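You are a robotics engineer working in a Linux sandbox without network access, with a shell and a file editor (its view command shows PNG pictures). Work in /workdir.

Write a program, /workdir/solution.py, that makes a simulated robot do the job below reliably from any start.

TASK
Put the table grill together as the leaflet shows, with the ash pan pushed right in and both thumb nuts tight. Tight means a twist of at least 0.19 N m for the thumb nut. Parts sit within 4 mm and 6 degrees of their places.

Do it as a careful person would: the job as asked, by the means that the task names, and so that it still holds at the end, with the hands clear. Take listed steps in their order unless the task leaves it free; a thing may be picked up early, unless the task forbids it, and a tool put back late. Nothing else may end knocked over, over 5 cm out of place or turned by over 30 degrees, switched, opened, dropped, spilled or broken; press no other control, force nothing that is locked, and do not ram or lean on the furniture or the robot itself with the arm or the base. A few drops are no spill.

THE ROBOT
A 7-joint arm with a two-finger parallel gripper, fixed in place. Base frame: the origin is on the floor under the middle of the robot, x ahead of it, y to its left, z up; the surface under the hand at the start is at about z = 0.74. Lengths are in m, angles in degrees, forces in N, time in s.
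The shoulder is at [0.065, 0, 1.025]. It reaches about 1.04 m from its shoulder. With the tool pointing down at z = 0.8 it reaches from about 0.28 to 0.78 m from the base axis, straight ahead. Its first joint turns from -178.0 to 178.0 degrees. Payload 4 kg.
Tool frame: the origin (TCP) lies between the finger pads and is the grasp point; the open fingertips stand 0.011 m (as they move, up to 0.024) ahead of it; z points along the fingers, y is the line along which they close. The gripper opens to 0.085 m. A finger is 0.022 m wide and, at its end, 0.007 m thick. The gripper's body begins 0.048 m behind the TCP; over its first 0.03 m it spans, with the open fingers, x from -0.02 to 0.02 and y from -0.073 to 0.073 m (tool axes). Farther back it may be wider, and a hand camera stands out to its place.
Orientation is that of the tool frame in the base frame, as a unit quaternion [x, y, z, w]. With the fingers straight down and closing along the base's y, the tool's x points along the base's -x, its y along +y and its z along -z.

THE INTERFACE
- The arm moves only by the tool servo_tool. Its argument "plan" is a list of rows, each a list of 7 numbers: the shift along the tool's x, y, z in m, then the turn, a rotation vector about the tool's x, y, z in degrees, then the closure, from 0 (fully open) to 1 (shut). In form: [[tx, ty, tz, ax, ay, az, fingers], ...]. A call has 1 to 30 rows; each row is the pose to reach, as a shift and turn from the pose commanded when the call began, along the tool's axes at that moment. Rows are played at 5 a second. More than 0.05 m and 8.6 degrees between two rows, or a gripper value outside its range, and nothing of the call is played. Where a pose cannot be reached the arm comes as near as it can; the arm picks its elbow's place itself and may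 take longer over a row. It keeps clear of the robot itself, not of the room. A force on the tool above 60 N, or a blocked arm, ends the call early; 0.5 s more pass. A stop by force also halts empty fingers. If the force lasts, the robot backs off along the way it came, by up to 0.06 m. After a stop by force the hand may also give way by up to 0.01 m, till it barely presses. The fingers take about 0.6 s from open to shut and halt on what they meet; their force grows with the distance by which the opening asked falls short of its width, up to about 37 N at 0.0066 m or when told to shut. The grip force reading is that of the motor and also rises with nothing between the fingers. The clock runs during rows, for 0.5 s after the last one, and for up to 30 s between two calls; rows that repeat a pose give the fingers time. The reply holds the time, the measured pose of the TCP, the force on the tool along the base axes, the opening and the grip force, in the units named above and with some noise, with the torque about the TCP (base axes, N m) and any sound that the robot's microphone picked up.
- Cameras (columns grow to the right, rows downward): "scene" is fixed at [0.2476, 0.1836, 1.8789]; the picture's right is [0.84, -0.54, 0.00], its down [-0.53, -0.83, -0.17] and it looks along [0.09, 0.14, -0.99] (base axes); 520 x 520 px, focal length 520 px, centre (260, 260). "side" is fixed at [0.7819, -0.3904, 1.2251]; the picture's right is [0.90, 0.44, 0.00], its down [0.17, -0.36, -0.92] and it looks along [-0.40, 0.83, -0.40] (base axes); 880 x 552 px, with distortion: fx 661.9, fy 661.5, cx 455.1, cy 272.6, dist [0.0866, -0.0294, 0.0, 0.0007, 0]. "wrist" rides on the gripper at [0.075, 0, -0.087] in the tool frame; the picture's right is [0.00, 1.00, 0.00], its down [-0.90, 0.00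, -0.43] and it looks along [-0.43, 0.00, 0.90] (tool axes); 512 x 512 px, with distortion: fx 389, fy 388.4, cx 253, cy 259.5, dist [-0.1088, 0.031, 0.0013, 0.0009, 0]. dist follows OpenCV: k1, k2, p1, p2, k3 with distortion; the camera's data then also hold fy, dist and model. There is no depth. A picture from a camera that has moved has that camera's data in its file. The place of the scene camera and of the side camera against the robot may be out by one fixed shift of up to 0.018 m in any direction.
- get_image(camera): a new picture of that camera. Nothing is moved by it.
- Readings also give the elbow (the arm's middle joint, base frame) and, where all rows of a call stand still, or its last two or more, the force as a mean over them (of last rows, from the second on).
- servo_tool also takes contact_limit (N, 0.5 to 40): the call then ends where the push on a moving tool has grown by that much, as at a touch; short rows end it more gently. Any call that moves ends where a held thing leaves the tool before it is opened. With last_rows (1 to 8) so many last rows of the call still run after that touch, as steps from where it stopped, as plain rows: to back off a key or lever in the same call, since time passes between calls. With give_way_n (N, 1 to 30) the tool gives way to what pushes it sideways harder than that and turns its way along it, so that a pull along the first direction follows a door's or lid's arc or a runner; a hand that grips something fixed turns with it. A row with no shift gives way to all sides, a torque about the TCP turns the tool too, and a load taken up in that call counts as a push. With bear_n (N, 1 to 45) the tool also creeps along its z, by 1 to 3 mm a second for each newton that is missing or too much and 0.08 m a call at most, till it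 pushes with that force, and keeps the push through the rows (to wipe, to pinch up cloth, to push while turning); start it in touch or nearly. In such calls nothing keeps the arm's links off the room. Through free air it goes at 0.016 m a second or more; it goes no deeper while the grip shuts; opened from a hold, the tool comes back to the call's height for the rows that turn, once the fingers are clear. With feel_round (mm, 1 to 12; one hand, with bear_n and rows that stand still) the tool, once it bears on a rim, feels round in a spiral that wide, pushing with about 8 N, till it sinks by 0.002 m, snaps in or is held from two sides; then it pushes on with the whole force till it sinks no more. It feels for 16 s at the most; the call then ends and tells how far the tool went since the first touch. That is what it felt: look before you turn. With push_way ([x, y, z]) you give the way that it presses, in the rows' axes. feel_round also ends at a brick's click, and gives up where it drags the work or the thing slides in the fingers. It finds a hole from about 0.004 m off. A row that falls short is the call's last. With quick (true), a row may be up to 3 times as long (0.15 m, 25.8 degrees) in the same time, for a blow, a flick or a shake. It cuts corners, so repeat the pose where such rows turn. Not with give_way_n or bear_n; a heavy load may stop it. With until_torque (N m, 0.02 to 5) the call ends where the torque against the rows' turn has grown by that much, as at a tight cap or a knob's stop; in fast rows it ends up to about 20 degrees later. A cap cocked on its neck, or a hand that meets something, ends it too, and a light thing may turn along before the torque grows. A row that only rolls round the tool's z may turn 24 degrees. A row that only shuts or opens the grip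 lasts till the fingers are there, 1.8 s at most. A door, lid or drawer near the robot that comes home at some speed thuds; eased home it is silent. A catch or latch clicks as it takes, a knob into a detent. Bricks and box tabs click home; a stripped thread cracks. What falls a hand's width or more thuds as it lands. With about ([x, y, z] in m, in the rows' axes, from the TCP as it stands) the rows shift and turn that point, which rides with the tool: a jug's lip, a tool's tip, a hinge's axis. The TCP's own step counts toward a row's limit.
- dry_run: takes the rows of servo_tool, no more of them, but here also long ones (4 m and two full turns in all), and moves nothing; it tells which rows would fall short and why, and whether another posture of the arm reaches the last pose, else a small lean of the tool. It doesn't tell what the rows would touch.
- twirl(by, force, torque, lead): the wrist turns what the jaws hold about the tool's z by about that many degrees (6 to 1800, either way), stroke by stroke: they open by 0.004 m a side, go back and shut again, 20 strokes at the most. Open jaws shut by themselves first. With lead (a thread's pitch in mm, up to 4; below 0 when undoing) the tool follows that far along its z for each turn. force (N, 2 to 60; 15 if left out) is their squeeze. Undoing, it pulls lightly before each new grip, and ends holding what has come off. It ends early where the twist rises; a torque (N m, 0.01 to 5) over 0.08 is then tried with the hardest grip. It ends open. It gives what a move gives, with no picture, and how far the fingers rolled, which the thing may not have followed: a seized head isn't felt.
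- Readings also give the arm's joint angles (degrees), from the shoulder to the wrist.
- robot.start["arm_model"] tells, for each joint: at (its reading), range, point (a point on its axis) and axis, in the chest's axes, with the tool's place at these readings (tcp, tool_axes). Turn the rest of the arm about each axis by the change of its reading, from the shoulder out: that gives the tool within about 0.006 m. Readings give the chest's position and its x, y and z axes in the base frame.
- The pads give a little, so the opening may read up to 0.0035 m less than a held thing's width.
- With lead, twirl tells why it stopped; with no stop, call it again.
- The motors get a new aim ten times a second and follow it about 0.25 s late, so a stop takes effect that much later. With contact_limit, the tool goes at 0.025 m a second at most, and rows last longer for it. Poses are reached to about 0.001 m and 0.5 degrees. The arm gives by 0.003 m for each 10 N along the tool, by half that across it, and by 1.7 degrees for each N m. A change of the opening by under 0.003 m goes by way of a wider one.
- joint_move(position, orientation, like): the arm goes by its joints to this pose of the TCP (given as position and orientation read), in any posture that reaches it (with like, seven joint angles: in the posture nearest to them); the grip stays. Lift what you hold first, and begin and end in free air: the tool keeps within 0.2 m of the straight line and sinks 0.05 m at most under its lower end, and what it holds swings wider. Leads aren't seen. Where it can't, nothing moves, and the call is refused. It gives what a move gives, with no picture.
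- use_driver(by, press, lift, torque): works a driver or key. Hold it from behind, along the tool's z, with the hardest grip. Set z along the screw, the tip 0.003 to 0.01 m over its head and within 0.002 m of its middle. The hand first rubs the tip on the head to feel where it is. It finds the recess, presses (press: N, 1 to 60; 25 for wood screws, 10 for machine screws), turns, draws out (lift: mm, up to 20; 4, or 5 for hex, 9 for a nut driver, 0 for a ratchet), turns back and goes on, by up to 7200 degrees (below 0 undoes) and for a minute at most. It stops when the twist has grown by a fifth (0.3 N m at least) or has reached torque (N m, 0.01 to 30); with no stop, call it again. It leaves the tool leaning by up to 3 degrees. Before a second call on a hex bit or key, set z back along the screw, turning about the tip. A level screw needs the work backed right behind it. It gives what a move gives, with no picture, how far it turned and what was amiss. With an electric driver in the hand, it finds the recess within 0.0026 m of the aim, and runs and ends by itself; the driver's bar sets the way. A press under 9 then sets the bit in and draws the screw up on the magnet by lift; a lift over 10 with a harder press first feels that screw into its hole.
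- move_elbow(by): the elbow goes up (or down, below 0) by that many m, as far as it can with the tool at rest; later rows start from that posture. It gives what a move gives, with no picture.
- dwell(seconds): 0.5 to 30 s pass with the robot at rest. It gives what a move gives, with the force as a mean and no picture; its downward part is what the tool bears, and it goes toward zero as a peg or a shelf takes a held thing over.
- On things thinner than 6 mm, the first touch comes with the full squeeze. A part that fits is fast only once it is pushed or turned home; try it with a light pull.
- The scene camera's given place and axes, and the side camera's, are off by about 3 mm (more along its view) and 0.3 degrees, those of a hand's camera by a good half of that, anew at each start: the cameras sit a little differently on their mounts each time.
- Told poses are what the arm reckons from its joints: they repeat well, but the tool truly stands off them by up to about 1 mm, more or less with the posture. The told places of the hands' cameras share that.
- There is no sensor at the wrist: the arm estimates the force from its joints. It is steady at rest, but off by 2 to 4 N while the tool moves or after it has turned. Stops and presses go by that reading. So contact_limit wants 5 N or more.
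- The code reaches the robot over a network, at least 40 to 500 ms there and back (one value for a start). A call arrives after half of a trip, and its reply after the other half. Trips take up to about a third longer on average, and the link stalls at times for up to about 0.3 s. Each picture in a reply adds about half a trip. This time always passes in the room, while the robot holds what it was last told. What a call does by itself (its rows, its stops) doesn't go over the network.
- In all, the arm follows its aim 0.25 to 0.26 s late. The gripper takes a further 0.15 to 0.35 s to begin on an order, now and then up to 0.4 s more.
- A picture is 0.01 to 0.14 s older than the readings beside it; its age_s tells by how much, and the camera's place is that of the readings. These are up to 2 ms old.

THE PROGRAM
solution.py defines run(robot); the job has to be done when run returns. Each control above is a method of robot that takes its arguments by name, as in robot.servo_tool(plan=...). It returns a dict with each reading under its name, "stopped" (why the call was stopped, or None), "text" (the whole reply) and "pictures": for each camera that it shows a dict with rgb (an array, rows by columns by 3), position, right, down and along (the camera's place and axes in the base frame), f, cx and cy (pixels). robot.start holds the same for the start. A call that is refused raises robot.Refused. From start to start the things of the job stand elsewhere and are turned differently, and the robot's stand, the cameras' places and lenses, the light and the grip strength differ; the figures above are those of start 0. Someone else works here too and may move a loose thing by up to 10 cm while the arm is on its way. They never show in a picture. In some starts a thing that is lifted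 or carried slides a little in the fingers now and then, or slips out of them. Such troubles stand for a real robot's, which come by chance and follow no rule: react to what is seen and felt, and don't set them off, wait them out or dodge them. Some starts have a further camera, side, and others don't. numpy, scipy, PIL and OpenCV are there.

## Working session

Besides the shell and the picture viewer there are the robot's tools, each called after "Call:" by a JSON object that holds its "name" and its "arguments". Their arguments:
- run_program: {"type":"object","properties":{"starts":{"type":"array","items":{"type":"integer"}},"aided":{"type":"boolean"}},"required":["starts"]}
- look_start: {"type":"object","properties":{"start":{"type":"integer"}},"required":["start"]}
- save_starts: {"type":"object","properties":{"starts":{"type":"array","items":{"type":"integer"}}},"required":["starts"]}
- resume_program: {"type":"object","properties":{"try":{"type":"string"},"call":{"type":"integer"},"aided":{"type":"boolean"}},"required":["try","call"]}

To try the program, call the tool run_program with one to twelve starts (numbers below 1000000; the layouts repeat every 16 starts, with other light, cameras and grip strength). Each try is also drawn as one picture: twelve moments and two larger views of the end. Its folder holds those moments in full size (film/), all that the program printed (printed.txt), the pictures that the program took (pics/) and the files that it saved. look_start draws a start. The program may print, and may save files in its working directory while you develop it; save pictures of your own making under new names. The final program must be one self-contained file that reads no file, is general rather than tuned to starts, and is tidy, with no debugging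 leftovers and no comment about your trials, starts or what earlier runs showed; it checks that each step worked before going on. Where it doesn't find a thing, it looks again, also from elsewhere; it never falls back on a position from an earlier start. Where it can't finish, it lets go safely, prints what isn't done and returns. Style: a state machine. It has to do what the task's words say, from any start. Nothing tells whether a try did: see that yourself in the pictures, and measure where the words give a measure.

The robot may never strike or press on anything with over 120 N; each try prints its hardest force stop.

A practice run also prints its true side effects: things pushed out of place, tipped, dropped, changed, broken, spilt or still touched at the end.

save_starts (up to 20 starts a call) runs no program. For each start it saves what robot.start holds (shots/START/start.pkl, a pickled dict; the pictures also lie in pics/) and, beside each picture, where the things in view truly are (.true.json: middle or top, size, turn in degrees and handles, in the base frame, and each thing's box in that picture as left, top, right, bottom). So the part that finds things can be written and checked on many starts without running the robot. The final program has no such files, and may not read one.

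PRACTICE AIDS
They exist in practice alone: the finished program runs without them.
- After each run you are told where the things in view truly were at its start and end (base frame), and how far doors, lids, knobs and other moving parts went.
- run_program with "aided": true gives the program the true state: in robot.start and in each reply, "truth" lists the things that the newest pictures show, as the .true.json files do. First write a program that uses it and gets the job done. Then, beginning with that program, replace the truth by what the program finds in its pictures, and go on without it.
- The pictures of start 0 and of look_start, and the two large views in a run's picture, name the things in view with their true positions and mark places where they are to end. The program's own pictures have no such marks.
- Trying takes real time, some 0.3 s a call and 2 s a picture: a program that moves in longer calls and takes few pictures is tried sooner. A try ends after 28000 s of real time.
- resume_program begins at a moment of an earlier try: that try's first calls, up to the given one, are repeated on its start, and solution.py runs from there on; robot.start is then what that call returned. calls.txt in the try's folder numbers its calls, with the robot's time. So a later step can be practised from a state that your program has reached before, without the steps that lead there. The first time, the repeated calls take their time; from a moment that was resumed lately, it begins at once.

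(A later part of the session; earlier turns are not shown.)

View /tmp/m0.png

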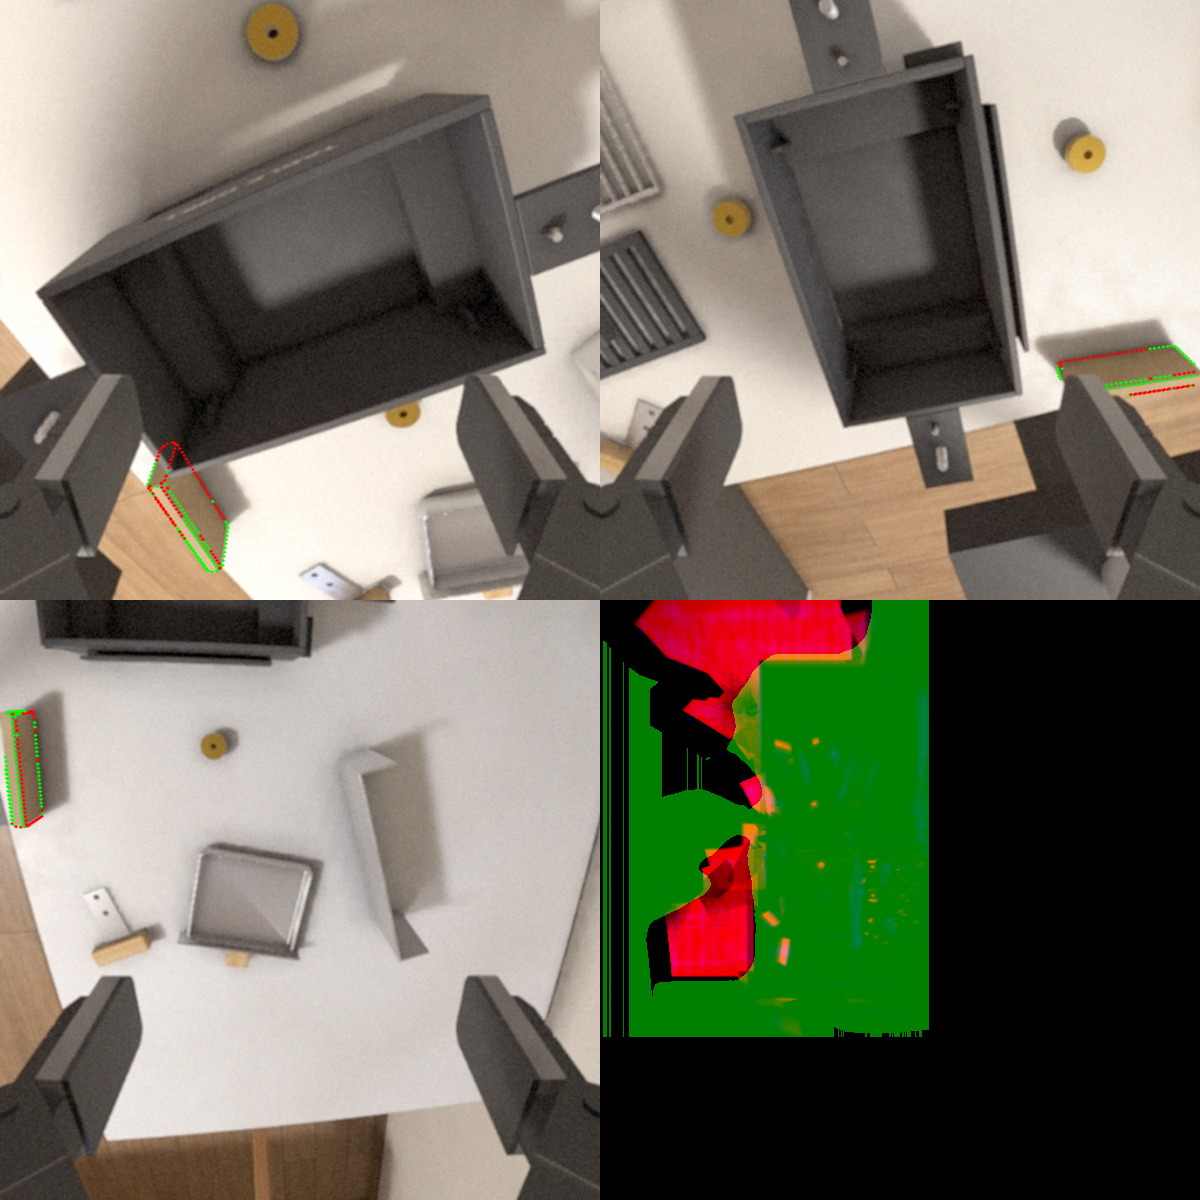

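```bash
cd /workdir/dev; ls; wc -l src/*.py; cat build.py
```

```text
build.py
cam.py
dbg.py
err0.pkl
explib.py
fitbox.py
fitparts.py
lib.py
log0.pkl
log1.pkl
logs.py
meas.py
mkheld.py
mont.py
pfit.py
slides.py
src
src_012
src_014
src_017
src_019
t.py
t1.py
t10.py
t11.py
t12.py
t13.py
t14.py
t15.py
t16.py
t17.py
t18.py
t19.py
t2.py
t20.py
t21.py
t22.py
t3.py
t4.py
t5.py
t6.py
t7.py
t8.py
t9.py
tl.sh
tr.sh
trace.txt
tune.py
vbox.pkl
vbox2.pkl
x_debug.py
x_exp.py
x_survey.py
z.py
   90 src/a_geometry.py
  161 src/b_shapes.py
  212 src/c_vision.py
  134 src/c_vision2.py
  170 src/d_arm.py
  280 src/e_parts.py
  315 src/f_plan.py
  542 src/g_job.py
 1904 total
import sys,glob
parts=[open(f).read().strip('\n') for f in sorted(glob.glob('/workdir/dev/src/*.py'))]+[open(f).read() for f in sys.argv[1:]]
open('/workdir/solution.py','w').write('\n\n\n'.join(parts)+'\n')
```

```bash
cd /workdir/dev; cat src/a_geometry.py src/b_shapes.py
```

```text
"""Puts the table grill together in the leaflet's order.

Every part is found by matching its shape to pictures of the hand camera, is
measured again in the fingers, set in place under a force guard and looked at
afterwards. Lengths are in metres, except in the part drawings (millimetres).
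"""
import copy
import functools
import itertools

import cv2
import numpy as np
from scipy.spatial.transform import Rotation

MM = 0.001
TABLE = 0.74
inv = np.linalg.inv
norm = np.linalg.norm


class Trouble(Exception):
    """A step did not go as planned."""


# ---------------------------------------------------------------- poses (4 x 4)

def frame(rotation=np.eye(3), position=(0, 0, 0)):
    pose = np.eye(4)
    pose[:3, :3], pose[:3, 3] = rotation, position
    return pose


def shift(x=0.0, y=0.0, z=0.0):
    return frame(position=(x, y, z))


def turn(axis, degrees):
    return frame(Rotation.from_euler(axis, degrees, degrees=True).as_matrix())


def twist(step):
    """The pose for a shift and a rotation vector (radians)."""
    return frame(Rotation.from_rotvec(step[3:]).as_matrix(), step[:3])


def untwist(pose):
    return np.r_[pose[:3, 3], Rotation.from_matrix(pose[:3, :3]).as_rotvec()]


def on_table(x, y, yaw):
    return shift(x, y, TABLE) @ turn("z", yaw)


def pointing_down(yaw=0.0):
    """The tool straight down, its x (the camera's side) turned by yaw."""
    return turn("z", yaw) @ turn("x", 180)


def raised(pose, height):
    return shift(z=height) @ pose


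def moved(pose, points):
    return np.asarray(points) @ pose[:3, :3].T + pose[:3, 3]


def yaw_of(pose):
    return np.degrees(np.arctan2(pose[1, 0], pose[0, 0]))


def wrap(degrees):
    return (degrees + 180) % 360 - 180


def unit(vectors):
    return vectors / np.maximum(norm(vectors, axis=-1, keepdims=True), 1e-12)


def heading(degrees):
    return np.array([np.cos(np.radians(degrees)), np.sin(np.radians(degrees)), 0.0])


def apart(first, second):
    """The distance and the angle (degrees) between two poses."""
    step = untwist(inv(first) @ second)
    return norm(step[:3]), np.degrees(norm(step[3:]))


def between(first, second, share):
    return first @ twist(share * untwist(inv(first) @ second))
# ----------------------------------------------------------------------- shapes

SLABS = unit(np.array([[1, 0, 0], [0, 1, 0], [0, 0, 1], [1, 1, 0], [1, -1, 0],
                       [1, 0, 1], [1, 0, -1], [0, 1, 1], [0, 1, -1]], float))


def block(paint, x, y, z, rounding=(0, 0, 0)):
    """A solid from its spans in mm; a single number spans to both sides of zero."""
    spans = np.array([sorted(span) if np.ndim(span) else (-span, span) for span in (x, y, z)]) * MM
    return paint, spans.mean(1), np.diff(spans)[:, 0] / 2, np.array(rounding) * MM


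def post(paint, x, y, r, z):
    return block(paint, (x - r, x + r), (y - r, y + r), z, (r, r, 0))


def both(draw):
    """A drawing and its mirror image."""
    return [solid for sign in (1, -1) for solid in draw(lambda *span: tuple(sign * np.array(span)))]


def straight_edges(middle, half, rounding, spacing):
    for k, (i, j) in enumerate(((1, 2), (0, 2), (0, 1))):
        length = half[k] - rounding[k]
        if length < 1.2 * MM:
            continue
        count = max(1, round(2 * length / spacing))
        places = ((np.arange(count) + 0.5) / count * 2 - 1) * length
        axes, bevel = np.eye(3), min(rounding[i], rounding[j])
        for a, b, place in itertools.product((axes[i], -axes[i]), (axes[j], -axes[j]), places):
            yield middle + (a + b) * (half - bevel) + axes[k] * place, axes[k], a, b, [bevel] * 3


def curved_edges(middle, half, rounding, spacing):
    if np.count_nonzero(rounding) != 2 or rounding.max() < 2.2 * MM:
        return
    axis = np.eye(3)[rounding.argmin()]
    count = 4 * max(3, round(2 * rounding.max() / spacing))
    for angle, end in itertools.product((np.arange(count) + 0.5) * 2 * np.pi / count, (axis, -axis)):
        out = np.cos(angle) * np.roll(axis, 1) + np.sin(angle) * np.roll(axis, 2)
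        point = middle + end * half + np.sign(out) * (half - rounding) + out * rounding
        yield point, np.cross(axis, out), out, end, [0] * 3


class Shape:
    """A rigid thing: rounded blocks, with points sampled along their edges."""

    def __init__(self, solids, holes=(), spacing=4.0):
        self.solids, self.holes, self.spacing = solids, holes, spacing
        self.paints = np.array([solid[0] for solid in solids])
        self.middles, self.halves, rounding = (np.array([s[k] for s in solids]) for k in (1, 2, 3))
        self.depths = ((self.halves - rounding) @ np.abs(SLABS).T
                       + norm(rounding[:, None] * SLABS, axis=2))
        self.skin = 0.1 * rounding.max(1, keepdims=True) + 0.1 * MM
        edges = np.array([e for s in solids for e in straight_edges(*s[1:], spacing * MM)])
        edges = np.array([*edges[self.creased(edges)],
                          *(e for s in solids for e in curved_edges(*s[1:], spacing * MM)),
                          *(e for s in holes for e in curved_edges(*s[1:], spacing * MM) if e[3][2] > 0)])
        self.cores, self.tangents, self.first, self.second, self.bevels = edges.transpose(1, 0, 2)
        self.points = self.cores + self.bevels * unit(self.first + self.second)
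        signs = np.array(list(itertools.product((-1, 1), repeat=3)))
        self.corners = self.middles[:, None] + self.halves[:, None] * signs
        on_solid = (np.abs(self.points[:, None] - self.middles) < self.halves + 0.2 * MM).all(2)
        self.warm = np.isin(self.paints, ("wood", "brass"))
        self.warm_edges = ~(on_solid & ~self.warm).any(1)

    def laid(self, tilt):
        """The shape as it lies on the plane z = 0 after quarter turns, and where its own frame then is."""
        corners = moved(tilt, self.corners.reshape(-1, 3))
        rest = shift(*(-(corners.min(0) + corners.max(0))[:2] / 2), -corners[:, 2].min()) @ tilt
        axes = np.abs(np.round(tilt[:3, :3]))
        solids, holes = ([(paint, moved(rest, middle), axes @ half, axes @ rounding)
                          for paint, middle, half, rounding in group] for group in (self.solids, self.holes))
        return Shape(solids, holes, self.spacing), rest

    def creased(self, edges):
        """Which edge points are edges of the whole, not flush joints."""
        cores, _, first, second, bevels = edges.transpose(1, 0, 2)
        filled = 0
        for a, b in itertools.product((-0.1 * MM, 0.1 * MM), repeat=2):
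            probes = cores + (bevels + a) * first + (bevels + b) * second
            filled = filled + (np.abs(probes[:, None] - self.middles) < self.halves).all(2).any(1)
        return filled % 2 == 1

    def outline(self, eye):
        """The edge points as seen from the eye, and which of them make a line."""
        across = unit(np.cross(self.tangents, eye - self.cores))
        across *= np.sign((across * (self.first + self.second)).sum(1, keepdims=True))
        rim = ((across * self.first).sum(1) > 0) & ((across * self.second).sum(1) >= 0)
        points = np.where(rim[:, None], self.cores + self.bevels * across, self.points)
        return points, rim | (self.bevels[:, 0] < 1.6 * MM)

    def hides(self, points, eye):
        """Which points lie behind the shape, seen from the eye."""
        pace = (eye - points) @ SLABS.T
        pace = np.where(np.abs(pace) < 1e-9, 1e-9, pace)[:, None]
        centre = (self.middles @ SLABS.T - (points @ SLABS.T)[:, None]) / pace
        spread = (self.depths - self.skin) / np.abs(pace)
        return (np.maximum((centre - spread).max(2), 0.002) < (centre + spread).min(2)).any(1)

    def distance(self, points):
        """About how far points are from the shape; below zero inside it."""
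        offsets = (points @ SLABS.T)[:, None] - self.middles @ SLABS.T
        return (np.abs(offsets) - self.depths).max(2).min(1)


FIRE_BOX = Shape([
    block("black", 100, 60, (18, 22)), block("black", 100, (55, 60), (18, 105)),
    block("black", 100, (-60, -55), (48, 105)), block("black", 75, (66, 69), (72, 95)),
    block("black", 75, (60, 69), (72, 75)),
    *both(lambda x: [
        block("black", x(95, 100), 60, (18, 105)), block("black", x(66, 100), 60, (18, 48)),
        block("black", x(66, 95), 55, (18, 50)), block("black", x(76, 79), (48, 55), (50, 78)),
        block("black", x(76, 79), (-55, -48), (50, 78)), block("black", x(100, 109), (28, 60), (71, 75)),
        block("black", x(100, 168), 18, (100, 105)), post("steel", *x(132), 0, 3, (105, 122)),
        post("steel", *x(110), 0, 2.5, (105, 113)),
        post("black", *x(82), 44, 9, (0, 18)), post("black", *x(82), -44, 9, (0, 18))])], spacing=6)
PAN = Shape([
    block("steel", 63, (-43, 68.5), (0, 4), (2, 2, 2)), block("steel", 59, (67, 70), (2.5, 20), (1, 1, 1)),
    *both(lambda x: [block("steel", x(61.5, 64.3), (-38, 65), (2.5, 20), (1, 1, 1))]),
    block("steel", 74, (-45.3, -42), (0, 28), (1, 1, 1)),
    block("wood", 14, (-70, -45.3), (3, 23), (2.5, 2.5, 2.5))])
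BRICK = Shape([block("wood", 7, 53, (2.3, 43.7)), block("wood", 4.7, 53, (0, 46))])
GRATE = Shape([
    *both(lambda s: [block("black", 74, s(44.5, 53), (0, 8)), block("black", s(65.5, 74), 53, (0, 8))]),
    *(block("black", (x - 4.3, x + 4.3), 53, (0, 8)) for x in 17.4 * np.arange(-3, 4)),
    block("black", 4, 20, (8, 26))], spacing=6)
HANDLE = Shape([
    block("steel", (-43, 22), 14, (0, 4)), block("steel", (21.5, 43), 35, (0, 4)),
    block("wood", (21.5, 43), 35, (4, 24), (3, 3, 3))],
    holes=[post(None, -35, 0, 3.8, (0, 4)), post(None, -13, 0, 3.8, (0, 4))], spacing=3)
NUT = Shape([post("brass", 0, 0, 13, (6, 16)), post("brass", 0, 0, 8, (0, 6))],
            holes=[post(None, 0, 0, 3, (2, 16)), post(None, 0, 0, 4.5, (0, 2))], spacing=2)
SHIELD = Shape([
    block("steel", 105, (14.7, 17.5), (0, 95)),
    *both(lambda x: [block("steel", x(102.3, 105), 17.5, (0, 95))])])
GRID = Shape([
    *both(lambda y: [block("steel", 90.5, y(48, 53), (0, 5), (0, 2.5, 2.5)),
                     block("steel", 20, y(34.2, 38.2), (4.5, 27.3), (1.5, 1.5, 1.5))]),
    *(block("steel", (x - 1.7, x + 1.7), 49, (1, 4.4), (1.7, 0, 1.7))
      for x in 12.7 * np.arange(-7, 8))], spacing=6)


def fingertip(width):
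    """How far the fingertips stand ahead of the TCP at an opening."""
    return np.sqrt(0.0575 ** 2 - (0.037 - (0.0853 - width) / 2) ** 2) - 0.033


@functools.lru_cache(maxsize=None)
def hand_shape(opening, with_body=True):
    """The gripper at an opening in whole millimetres, in the tool's frame."""
    inner, tip = opening / 2, fingertip(opening * MM) / MM
    fingers = both(lambda y: [
        block("black", 11, y(inner, inner + 7.5), (tip - 38, tip)),
        block("black", 11, y(inner + 7, inner + 12), (tip - 38, tip - 10)),
        block("black", 14, y(inner + 7, inner + 19), (tip - 56, tip - 24)),
        block("black", 20, y(max(inner - 6, min(inner, 14)), inner + 31), (tip - 66, tip - 40))])
    body = [block("black", 20, 66, (-95, -56)), block("black", 46, 46, (-330, -75), (46, 46, 0)),
            block("black", (-70, -35), 25, (-135, -90)), block("black", (35, 95), 24, (-130, -78)),
            block("black", (35, 88), 48, (-178, -140))]
    return Shape(fingers + body * with_body, spacing=9)
```

```bash
cd /workdir/dev; cat src/c_vision.py
```

```text
# ----------------------------------------------------------------------- vision

class Optics:
    """What is learnt about the hand camera: the error of its mount and its colour cast."""

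    def __init__(self):
        self.mount_error = np.zeros(6)
        self.casts = []


class View:
    """A picture of the hand camera with the pose that the tool had."""

    def __init__(self, picture, tool, width, optics):
        axes = np.array([picture["right"], picture["down"], picture["along"]]).T
        self.told = frame(Rotation.from_matrix(axes).as_matrix(), picture["position"])
        self.tool, self.optics = tool, optics
        self.fingers = hand_shape(round(max(width, 0) / MM), False)
        self.focal = np.array([picture["f"], picture.get("fy", picture["f"])])
        self.centre = np.array([picture["cx"], picture["cy"]])
        self.lens = np.array(picture.get("dist", np.zeros(5)), float)
        self.image = cv2.GaussianBlur(picture["rgb"].astype(np.float32) + 25, (0, 0), 0.7)
        self.size = np.array(self.image.shape[1::-1])
        self.grain = max(np.sqrt(np.median((np.diff(np.log(self.image), axis=1) ** 2).mean(2))), 0.004)
        colours = self.image[::4, ::4].reshape(-1, 3)
        self.white = np.median(colours[colours.sum(1) >= np.percentile(colours.sum(1), 82)], axis=0)
        optics.casts.append(np.log(self.white[0] / self.white[2]))

    @property
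    def camera(self):
        return self.told @ twist(self.optics.mount_error)

    def pixels(self, points):
        """Where points, given in the camera's frame, fall in the picture."""
        flat = np.clip(points[..., :2] / np.maximum(points[..., 2:], 1e-3), -1.1, 1.1)
        x, y = flat[..., 0], flat[..., 1]
        k1, k2, p1, p2, k3 = self.lens
        r = x * x + y * y
        radial = 1 + r * (k1 + r * (k2 + r * k3))
        return np.stack([x * radial + 2 * p1 * x * y + p2 * (r + 2 * x * x),
                         y * radial + 2 * p2 * x * y + p1 * (r + 2 * y * y)], -1) * self.focal + self.centre

    def sees(self, pose, points, blockers=()):
        """Which points of a thing are in the picture and not behind anything."""
        pixels = self.pixels(moved(inv(self.camera) @ pose, points))
        seen = ((pixels > 4) & (pixels < self.size - 5)).all(1)
        for shape, place in [(self.fingers, self.tool), *blockers]:
            eye = moved(inv(place), self.camera[:3, 3])
            seen[seen] = ~shape.hides(moved(inv(place) @ pose, points[seen]), eye)
        return seen

    def tint(self, colours):
        """How much warmer than the light colours are; wood and brass have 0.3 or more."""
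        cast = min(np.log(self.white[0] / self.white[2]), np.percentile(self.optics.casts, 40) + 0.05)
        return np.log((colours[..., 0] + 1e-3) / (colours[..., 2] + 1e-3)) - float(cast)

    def layers(self):
        """Edge directions (three channels), darkness, warmth, and what the fingers leave free."""
        free = np.ones(self.size[::-1], np.float32)
        for corners in moved(inv(self.camera) @ self.tool, self.fingers.corners):
            cv2.fillConvexPoly(free, cv2.convexHull(self.pixels(corners).astype(np.int32)), 0)
        free = cv2.erode(free, np.ones((7, 7)), borderValue=0)
        light, warmth = np.log(self.image.mean(2)), np.clip((self.tint(self.image) - 0.15) / 0.25, 0, 1)
        dark = np.clip((np.log(self.white.mean()) - light - 0.6) / 0.4, 0, 1) * (1 - warmth)
        dx, dy = cv2.Sobel(light, -1, 1, 0, scale=1 / 8), cv2.Sobel(light, -1, 0, 1, scale=1 / 8)
        ridge = cv2.Canny((4000 * dx).astype(np.int16), (4000 * dy).astype(np.int16), 30, 30, L2gradient=True) > 0
        blur = 0.003 * self.focal[0] / (1.15 * (self.camera[2, 3] - TABLE))
        edges = np.dstack([dx * dx, dx * dy, dy * dy]) * (2.5 * blur * ridge / (dx * dx + dy * dy + 0.0005))[..., None]
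        layers = np.dstack([edges, dark, warmth, np.ones_like(free)]) * free[..., None]
        return cv2.GaussianBlur(layers.astype(np.float32), (0, 0), blur)


def sample(image, pixels):
    return cv2.remap(image, pixels.astype(np.float32), None, cv2.INTER_LINEAR)


class Edges:
    """The edges that a thing should show in a view, and what the picture has across them."""

    def __init__(self, view, shape, pose, about, blockers, reach):
        points, drawn = shape.outline(moved(inv(pose), view.camera[:3, 3]))
        drawn[drawn] = view.sees(pose, points[drawn], [(shape, pose), *blockers])
        relative = inv(view.camera) @ pose
        points = moved(relative, points[drawn])
        pixels = view.pixels(points)
        along = view.pixels(points + shape.tangents[drawn] @ relative[:3, :3].T * MM) - pixels
        along = unit(along)
        normal = along[:, ::-1] * [-1, 1]
        pull = np.c_[normal, -(normal * points[:, :2]).sum(1) / points[:, 2]] * view.focal[0] / points[:, 2:]
        self.by_mount = -np.c_[pull, np.cross(points, pull)]
        relative = inv(about) @ view.camera
        pull = pull @ relative[:3, :3].T
        self.by_pose = np.c_[pull, np.cross(moved(relative, points), pull)]
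        self.offsets = np.arange(-2 * reach, 2 * reach + 1) / 2
        self.drawn, self.pixels = drawn, pixels
        self.strength = self.contrast = np.zeros((len(pixels), len(self.offsets)))
        if len(pixels):
            steps = np.arange(-2 * reach - 1, 2 * reach + 2)[:, None] / 2
            across = pixels[:, None] + steps * normal[:, None]
            profile = sum(sample(view.image, across + side * along[:, None]) for side in (-1.5, 0, 1.5)) / 3
            inside = ((across > 1) & (across < view.size - 2)).all(2)[:, 1:-1]
            self.strength = inside * np.sqrt(((profile[:, 2:] - profile[:, :-2]) ** 2).mean(2))
            self.contrast = self.strength / np.maximum(profile[:, 1:-1].mean(2), 25) / view.grain
            warm_near = cv2.dilate(view.tint(profile), np.ones((1, 9)))[:, 1:-1] > 0.12
            self.contrast *= warm_near | ~shape.warm_edges[drawn, None]

    def peaks(self):
        """How clear an edge is at each offset, from 0 to 1."""
        strength = np.pad(self.strength, ((0, 0), (1, 1)), constant_values=np.inf)
        peaked = (self.strength >= strength[:, 2:]) & (self.strength >= strength[:, :-2])
        excess = np.maximum(self.contrast - 1.2, 0)
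        return peaked * excess / (excess + 2.5)

    def nearest(self):
        """The offset of each point's likeliest edge, and how clear that edge is."""
        peaks = self.peaks()
        rows = np.arange(len(peaks))
        best = (peaks * np.exp(-(self.offsets / self.offsets[-1]) ** 2)).argmax(1).clip(1, peaks.shape[1] - 2)
        before, at, after = (self.strength[rows, best + k] for k in (-1, 0, 1))
        fine = 0.25 * (before - after) / np.minimum(before - 2 * at + after, -1e-6)
        return self.offsets[best] + np.clip(fine, -0.3, 0.3), peaks[rows, best]


def spread(x, y, z, roll, pitch, yaw):
    """How unsure a pose is, from millimetres and degrees."""
    return np.r_[np.array([x, y, z]) * MM, np.radians([roll, pitch, yaw])] + 1e-7


def scan(edges, unsure):
    """Tries steps in the three least known directions; gives the one that meets most edges."""
    slopes = np.vstack([e.by_pose for e in edges])
    ranges = 2 * unsure * np.percentile(np.abs(slopes), 90, axis=0)
    counts = np.clip(np.round(ranges / 1.2), 0, 10).astype(int) * (ranges >= np.sort(ranges)[-3])
    steps = np.array(list(itertools.product(*(np.arange(-n, n + 1) / max(n, 1) for n in counts))))
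    blur = max(1.5, 1.1 * (ranges / np.maximum(counts, 1))[counts > 0].max(initial=0))
    offsets = np.arange(2 * len(edges[0].offsets) - 1) - len(edges[0].offsets) + 1
    bell = np.exp(-0.5 * (offsets / blur) ** 2)
    peaks = np.vstack([e.peaks() for e in edges])
    width = peaks.shape[1]
    votes = np.max([peaks[:, k:k + 1] * bell[width - 1 - k:2 * width - 1 - k] for k in range(width)], 0)
    votes -= votes.mean(1, keepdims=True)
    kept = np.linspace(0, len(votes) - 1, min(len(votes), 600)).astype(int)
    places = np.clip(np.rint(2 * (steps * 2 * unsure) @ slopes[kept].T + width // 2), 0, width - 1).astype(int)
    scores = votes[kept, places].mean(1) * np.exp(-0.12 * (steps ** 2).sum(1))
    return steps[scores.argmax()] * 2 * unsure


class Match:
    """A shape fitted to the edges in some views, starting from a guess of its pose.

    The guess is unsure by a spread in the frame `about` (else in its own). With a
    mount spread, the error of the camera's mount is fitted too and corrected.
    """

    def __init__(self, shape, guess, views, unsure, about=None, blockers=(), mount_spread=None):
        self.pose, self.quality, self.count = guess, 0.0, 0
        handle = np.eye(4) if about is None else inv(guess) @ about

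        def edges_within(reach):
            return [Edges(view, shape, self.pose, self.pose @ handle, blockers, reach) for view in views]

        def move_by(step):
            self.pose = self.pose @ handle @ twist(step) @ inv(handle)

        for share in (1.0, 0.3):
            slopes = np.vstack([e.by_pose for e in edges_within(1)])
            if len(slopes) < 8:
                return
            reach = np.percentile(norm(2 * share * unsure * slopes, axis=1), 90)
            if reach > 2:
                move_by(scan(edges_within(int(min(reach + 2, 40))), share * unsure))
        priors = np.r_[unsure, np.full(6, 1e-9) if mount_spread is None else mount_spread]
        for reach in (3, 3, 2, 2):
            edges = edges_within(reach)
            slopes = np.vstack([np.c_[e.by_pose, e.by_mount] for e in edges]) * priors
            offsets, clarity = np.hstack([e.nearest() for e in edges])
            if len(offsets) < 8:
                return
            drift = np.r_[untwist(inv(guess @ handle) @ self.pose @ handle),
                          np.zeros(6) if mount_spread is None else views[0].optics.mount_error] / priors
            step = np.zeros(12)
            for _ in range(6):
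                weights = clarity / (1 + ((offsets - slopes @ step) / (0.35 * reach)) ** 2) ** 2
                normal = slopes.T @ (slopes * weights[:, None]) * 0.5 + np.eye(12)
                step = np.linalg.solve(normal, slopes.T @ (weights * offsets) * 0.5 - drift)
            move_by(step[:6] * unsure)
            views[0].optics.mount_error += step[6:] * priors[6:]
        hits = clarity * (np.abs(offsets - slopes @ step) < 0.9)
        axes = np.hstack([np.abs(shape.tangents[e.drawn]).argmax(1) for e in edges])
        counts = np.bincount(axes)
        self.quality = np.average(np.bincount(axes, hits) / np.maximum(counts, 1), weights=counts ** 0.4)
        self.count = len(hits)


def calibrate_mount(shape, pose, views):
    """Learns the camera's true mount from views of a thing on the table, taken from several sides."""
    error = views[0].optics.mount_error
    for unsure in (3.5, 1.5):
        slopes, offsets = [np.eye(5) * 0.02], [np.zeros(5)]
        matches = [Match(shape, pose, [view], spread(unsure, unsure, unsure, 0, 0, 0.3 * unsure)) for view in views]
        for view, match in zip(views, matches):
            weight = match.quality ** 2 * np.array([1, 1, 0.5])
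            slopes.append(weight[:, None] * np.c_[np.eye(3)[:, :2], -view.camera[:3, :3]])
            offsets.append(weight * (match.pose - pose)[:3, 3])
        step = np.linalg.lstsq(np.vstack(slopes), np.hstack(offsets))[0]
        error[:3] += step[2:]
        pose = shift(*step[:2]) @ pose @ turn("z", np.median([yaw_of(inv(pose) @ match.pose) for match in matches]))
    for _ in range(3):
        match = Match(shape, pose, views, spread(0.5, 0.5, 0, 0, 0, 0.2), mount_spread=spread(2, 2, 4, 0.2, 0.2, 0.2))
        pose = match.pose
    return match
```

```bash
cd /workdir/dev; cat src/c_vision2.py src/d_arm.py
```

```text
# ---------------------------------------------------------------- finding things

CELL = 4 * MM
UP = np.array([0.0, 0.0, 1.0])


class Chart:
    """Views laid onto level planes and averaged: only what is at that height stays sharp.

    `cover` holds the corners of upright blocks that hide what is behind them.
    """

    def __init__(self, views, low, high, cover=()):
        self.views, self.low, self.cover, self.levels = views, np.array(low), cover, {}
        self.cells = np.dstack(np.meshgrid(*(np.arange(a, b, CELL) for a, b in zip(low, high))))

    def uncovered(self, eye, z):
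        mask = np.ones(self.cells.shape[:2], np.float32)
        for corners in self.cover:
            if corners[:, 2].max() > z:
                stretch = (eye[2] - z) / np.maximum(eye[2] - np.maximum(corners[:, 2:], z), 0.01)
                shadow = (eye[:2] + (corners[:, :2] - eye[:2]) * stretch - self.low) / CELL
                cv2.fillConvexPoly(mask, cv2.convexHull(np.rint(shadow).astype(np.int32)), 0)
        return mask[..., None]

    def level(self, height):
        """Per cell: the edge's doubled direction (two channels), darkness, warmth and how well it is seen."""
        if height not in self.levels:
            points = np.dstack([self.cells, np.full(self.cells.shape[:2], TABLE + height)]).astype(np.float32)
            total = 0.0
            for view in self.views:
                relative = inv(view.camera).astype(np.float32)
                local = cv2.transform(points, relative[:3])
                pixels = view.pixels(local).astype(np.float32)
                xx, xy, yy, dark, warmth, free = sample(view.layers, pixels).transpose(2, 0, 1)
                (u_y, v_y), (u_x, v_x) = (slope.transpose(2, 0, 1) for slope in np.gradient(pixels, axis=(0, 1)))
                u, v = u_x + 1j * u_y, v_x + 1j * v_y
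                edge = xx * u * u + 2 * xy * u * v + yy * v * v
                size = xx * np.abs(u) ** 2 + 2 * xy * (u * v.conj()).real + yy * np.abs(v) ** 2
                edge *= np.minimum(xx + yy, 1) / (size + 1e-6)
                nearness = (0.16 / (local ** 2).sum(2, keepdims=True)) ** 2
                layers = np.dstack([edge.real, edge.imag, dark, warmth, free]) * nearness
                total = total + layers * self.uncovered(view.camera[:3, 3], TABLE + height)
            total = (total / (total[..., 4:] + 0.02)).astype(np.float32)
            self.levels[height] = total[..., :4].copy(), total[..., 4].copy()
        return self.levels[height]

    def off_floor(self):
        """Which cells are not part of a wide wooden surface."""
        layers, seen = self.level(0)
        return cv2.blur(layers[..., 3], (37, 37)) < 0.5 * cv2.blur(seen, (37, 37))

    def bare(self):
        """Which cells are seen to be bare table, with some room round them."""
        layers, seen = self.level(0)
        return cv2.erode(seen - layers[..., 2] - layers[..., 3], np.ones((13, 13))) > 0.6

    def scores(self, stencil, yaw):
        """How well the stencil, turned by yaw, suits each cell."""
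        rows, columns = self.cells.shape[:2]
        margin = int(reach_of(stencil) / CELL) + 2
        total = np.zeros((rows + 2 * margin, columns + 2 * margin), np.float32)
        for height, weight, points in stencil:
            weight = np.r_[turn("z", 2 * yaw)[:2, :2] @ weight[:2], weight[2:]]
            layer = cv2.transform(self.level(height)[0], weight[None])
            for x, y in margin - np.rint(points @ turn("z", yaw)[:2, :2].T / CELL).astype(int):
                total[y:y + rows, x:x + columns] += layer
        return total[margin:-margin, margin:-margin].copy()

    def search(self, stencil, count, turns=360, allowed=True):
        """The likeliest few level poses of a stencil, as pairs of score and pose."""
        steps = max(1, round(np.radians(turns) * reach_of(stencil) / 0.012))
        found = []
        for yaw in np.arange(steps) * turns / steps:
            scores = self.scores(stencil, yaw) * np.float32(allowed)
            peaks = np.flatnonzero((scores == cv2.dilate(scores, np.ones((5, 5)))) & (scores > 0.1))
            for peak in peaks[np.argsort(-scores.flat[peaks])[:count]]:
                found.append((scores.flat[peak], self.cells.reshape(-1, 2)[peak], yaw))
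        kept = []
        for score, place, yaw in sorted(found, key=lambda entry: -entry[0]):
            if len(kept) < count and all(
                    norm(place - other) > 0.012 or abs(wrap((yaw - turned) * 360 / turns)) > 50
                    for _, other, turned in kept):
                kept.append((score, place, yaw))
        return [(score, on_table(*place, yaw)) for score, place, yaw in kept]


def reach_of(stencil):
    return max(norm(points, axis=1).max() for _, _, points in stencil)


def grouped(points, weights, most):
    """A stencil: some of the points, in groups of one height and one weight per channel."""
    kept = np.random.default_rng(0).permutation(len(points))[:most]
    keys = np.c_[np.round(points[:, 2] / 0.006) * 0.006, np.round(weights, 1)][kept] + 0.0
    return [(key[0], key[1:] / len(kept), points[kept][(keys == key).all(1), :2])
            for key in np.unique(keys, axis=0)]


def along(tangents):
    """Weights that answer to edges along level tangents."""
    doubled = -(tangents[:, 0] + 1j * tangents[:, 1]) ** 2
    return np.c_[doubled.real, doubled.imag, np.zeros((len(tangents), 2))]


@functools.lru_cache(maxsize=None)
def stencil_of(shape):
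    """How a shape looks from above."""
    points, drawn = shape.outline(9 * UP)
    drawn &= ~shape.hides(points, 9 * UP) & (np.abs(shape.tangents[:, 2]) < 0.1)
    drawn &= (shape.first + shape.second)[:, 2] > 0
    edges, tangents = points[drawn], shape.tangents[drawn]
    bands = np.round(edges[:, 2] / 0.006)
    usual = (bands[:, None] == bands).mean(1) > 0.07
    upright = np.abs(tangents[:, 0]) > 0.7
    stencil = [group for chosen in (upright, ~upright) for group in grouped(
        edges[usual & chosen], along(tangents[usual & chosen]) * (0.25 + 0.5 * chosen[usual].mean()),
        round(40 + 60 * chosen[usual].mean()))]
    levels = np.array([height for height, _, _ in stencil])

    low, high = shape.corners.min(1), shape.corners.max(1)
    spans = (np.arange(a - 0.02, b + 0.02, 0.002) for a, b in zip(low.min(0)[:2], high.max(0)[:2]))
    cells = np.array(list(itertools.product(*spans)))
    outside = np.maximum(low[:, :2] - cells[:, None], cells[:, None] - high[:, :2]).max(2)
    tops = np.where(outside < -0.002, high[:, 2], -1)
    paints, heights = shape.paints[tops.argmax(1)], tops.max(1)
    cells = np.c_[cells, levels[np.abs(heights[:, None] - levels).argmin(1)]]
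    ring = (outside.min(1) > 0.012) & (outside.min(1) < 0.02)
    dark, warm = (heights > 0) & (paints == "black"), (heights > 0) & shape.warm[tops.argmax(1)]
    for chosen, tint in ((ring, (-0.3, -0.4)), (dark, (0.4, 0)), (warm, (-0.2, 0.4)), ((heights > 0) & ~warm, (0, -0.3))):
        stencil += grouped(cells[chosen], np.tile((0, 0, *tint), (chosen.sum(), 1)), 30)
    return stencil
# ---------------------------------------------------------------------- the arm

SHOULDER = np.array([0.065, 0.0, 1.025])
UPPER_ARM, FOREARM, HAND = 0.4208, 0.3143, 0.3095
FULL_OPENING = 0.0853
LONGEST_REACH = 0.722
PAD_WIDTH = 0.022


def wrist_of(pose):
    """The wrist's centre, counted from the shoulder."""
    return pose[..., :3, 3] - HAND * pose[..., :3, 2] - SHOULDER


def bearing(point):
    return np.degrees(np.arctan2(point[1] - SHOULDER[1], point[0] - SHOULDER[0]))


def radius(point):
    return norm(point[:2] - SHOULDER[:2])


def posture(pose):
    """Reach, wrist bend and wrist roll (degrees) of tool poses, elbow upright."""
    wrist = wrist_of(pose)
    reach = norm(wrist, axis=-1)
    line = unit(wrist)
    rise = unit(np.array([0, 0, 1.0]) - line * line[..., 2:])
    foot = (UPPER_ARM ** 2 - FOREARM ** 2 + reach ** 2) / (2 * reach)
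    height = np.sqrt(np.maximum(UPPER_ARM ** 2 - foot ** 2, 0))
    forearm = unit(wrist - line * foot[..., None] - rise * height[..., None])
    bend = np.arccos(np.clip((forearm * pose[..., :3, 2]).sum(-1), -1, 1))
    roll = np.arctan2((forearm * pose[..., :3, 1]).sum(-1),
                      (forearm * pose[..., :3, 0]).sum(-1))
    return reach, np.degrees(bend), np.degrees(roll)


def strain(pose):
    """0 for poses that the arm takes with ease, 1 at the end of its range."""
    reach, bend, roll = posture(pose)
    return np.maximum.reduce([(reach - 0.66) / (LONGEST_REACH - 0.66), (0.36 - reach) / 0.08,
                              (bend - 100) / 12, (30 - bend) / 18,
                              (np.abs(roll) - 140) / 28, np.zeros_like(reach)])


def yaw_and_lean(pose):
    """Splits the tool's orientation into a turn about the vertical and a lean."""
    axis = np.cross([0, 0, -1.0], pose[:3, 2])
    lean = unit(axis) * np.arctan2(norm(axis), -pose[2, 2])
    return yaw_of(frame(Rotation.from_rotvec(-lean).as_matrix()) @ pose), lean


def within_reach(pose):
    """The pose, drawn towards the shoulder if the arm is too short for it."""
    wrist = wrist_of(pose)
    room = np.sqrt(max(LONGEST_REACH ** 2 - wrist[2] ** 2, 0))
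    excess = max(norm(wrist[:2]) - room, 0)
    return shift(*(-excess * unit(wrist[:2]))) @ pose


def straight(start, goal):
    return [between(start, goal, share) for share in np.linspace(0, 1, 9)]


def swing(start, goal, roll, widest):
    """A way round the shoulder that does not wind the wrist past its stop."""
    ends = []
    for pose in (start, goal):
        yaw, lean = yaw_and_lean(pose)
        place = pose[:3, 3]
        wrist = bearing(wrist_of(pose) + SHOULDER)
        ends.append(np.r_[bearing(place), radius(place), place[2], wrist + wrap(yaw - wrist), lean])
    ends[0][3] += 360 * round((roll - ends[0][3] + ends[0][0]) / 360)
    way = []
    for share in np.linspace(0, 1, 25):
        angle, out, height, yaw, *lean = ends[0] + share * (ends[1] - ends[0])
        out -= max(out - widest, 0) * min(1, 4 * share, 4 * (1 - share))
        place = np.r_[SHOULDER[:2] + out * heading(angle)[:2], height]
        pose = frame(Rotation.from_rotvec(lean).as_matrix(), place) @ pointing_down(yaw)
        way.append(within_reach(pose))
    return way


def paced(way, step, angle):
    """Rows along a way, at most step and angle apart, eased at both ends."""
    gaps = np.array([apart(a, b) for a, b in zip(way, way[1:])])
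    marks = np.r_[0, np.cumsum(np.maximum(gaps[:, 0] / step, gaps[:, 1] / angle) + 1e-9)]
    for count in range(1, 300):
        pace = np.minimum(1, 0.4 * np.minimum(np.arange(count) + 1, count - np.arange(count)))
        if pace.sum() >= marks[-1]:
            break
    places = np.interp(np.cumsum(pace) / pace.sum() * marks[-1], marks, np.arange(len(way)))
    return [between(way[k], way[k + 1], place - k)
            for place, k in zip(places, np.minimum(places.astype(int), len(way) - 2))]


def closure_for(width):
    return float(np.clip(1 - width / FULL_OPENING, 0, 1))


class Arm:
    """Moves the tool in base coordinates and keeps the latest readings."""

    def __init__(self, robot):
        self.robot = robot
        self.closure = 0.0
        self.note(robot.start)

    def note(self, reply):
        self.pose = frame(Rotation.from_quat(reply["orientation"]).as_matrix(), reply["position"])
        self.width, self.torque, self.time = reply["width"], reply["wrist_torque"], reply["time_s"]
        self.swivel, self.roll = reply["joint angles"][2], reply["joint angles"][6]
        self.stopped = reply["stopped"]
        return reply

    def row(self, pose):
        step = untwist(inv(self.pose) @ pose)
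        return [float(value) for value in (*step[:3], *np.degrees(step[3:]), self.closure)]

    def play(self, poses, **options):
        """Runs through the poses; tells whether it got to the end."""
        for first in range(0, len(poses), 30):
            plan = [self.row(pose) for pose in poses[first:first + 30]]
            self.note(self.robot.servo_tool(plan=plan, **options))
            if self.stopped:
                return False
        return True

    def follow(self, legs, step=0.04, angle=7.5):
        rows = [pose for way in legs for pose in paced(way, step, angle)]
        if not self.play(rows + rows[-1:]):
            raise Trouble(f"the arm was stopped: {self.stopped}")

    def go(self, goal, step=0.03, angle=6.0):
        self.follow([straight(self.pose, goal)], step, angle)

    def draw_back(self, goal):
        """Goes towards a pose clear of the work, but not up to where the arm meets the robot's head."""
        self.go(within_reach(raised(goal, min(TABLE + 0.32 - goal[2, 3], 0))), 0.02)

    def settle(self, goal, tolerance=0.5 * MM):
        """Takes out what is left between the tool and a pose in free air."""
        for _ in range(3):
            distance, angle = apart(self.pose, goal)
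            if distance < tolerance and angle < 0.35:
                return
            self.go(goal, 0.015, 3.0)
        if apart(self.pose, goal)[0] > 4 * MM:
            raise Trouble("the arm does not reach its pose")

    def feel(self, goal, limit=6.0, step=2.5 * MM):
        """Moves slowly until a touch; tells whether the way was free."""
        distance, angle = apart(self.pose, goal)
        count = int(np.ceil(max(distance / step, angle / 2, 1)))
        rows = [between(self.pose, goal, k / count) for k in range(1, count + 1)]
        return self.play(rows, contact_limit=limit)

    def open_to(self, width):
        self.closure = closure_for(width)
        self.play([self.pose])

    def twist_in_fingers(self, thickness):
        """By how many degrees about the vertical a gripped wall has pried the fingers apart."""
        angle = np.arctan2(self.width, PAD_WIDTH) - np.arcsin(thickness / np.hypot(self.width, PAD_WIDTH))
        return np.sign(self.torque[2]) * max(np.degrees(angle), 0)

    def raise_elbow(self):
        """Keeps the elbow upright, as the planning takes it to be."""
        if abs(self.swivel) > 30:
            self.note(self.robot.move_elbow(by=0.2))
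```

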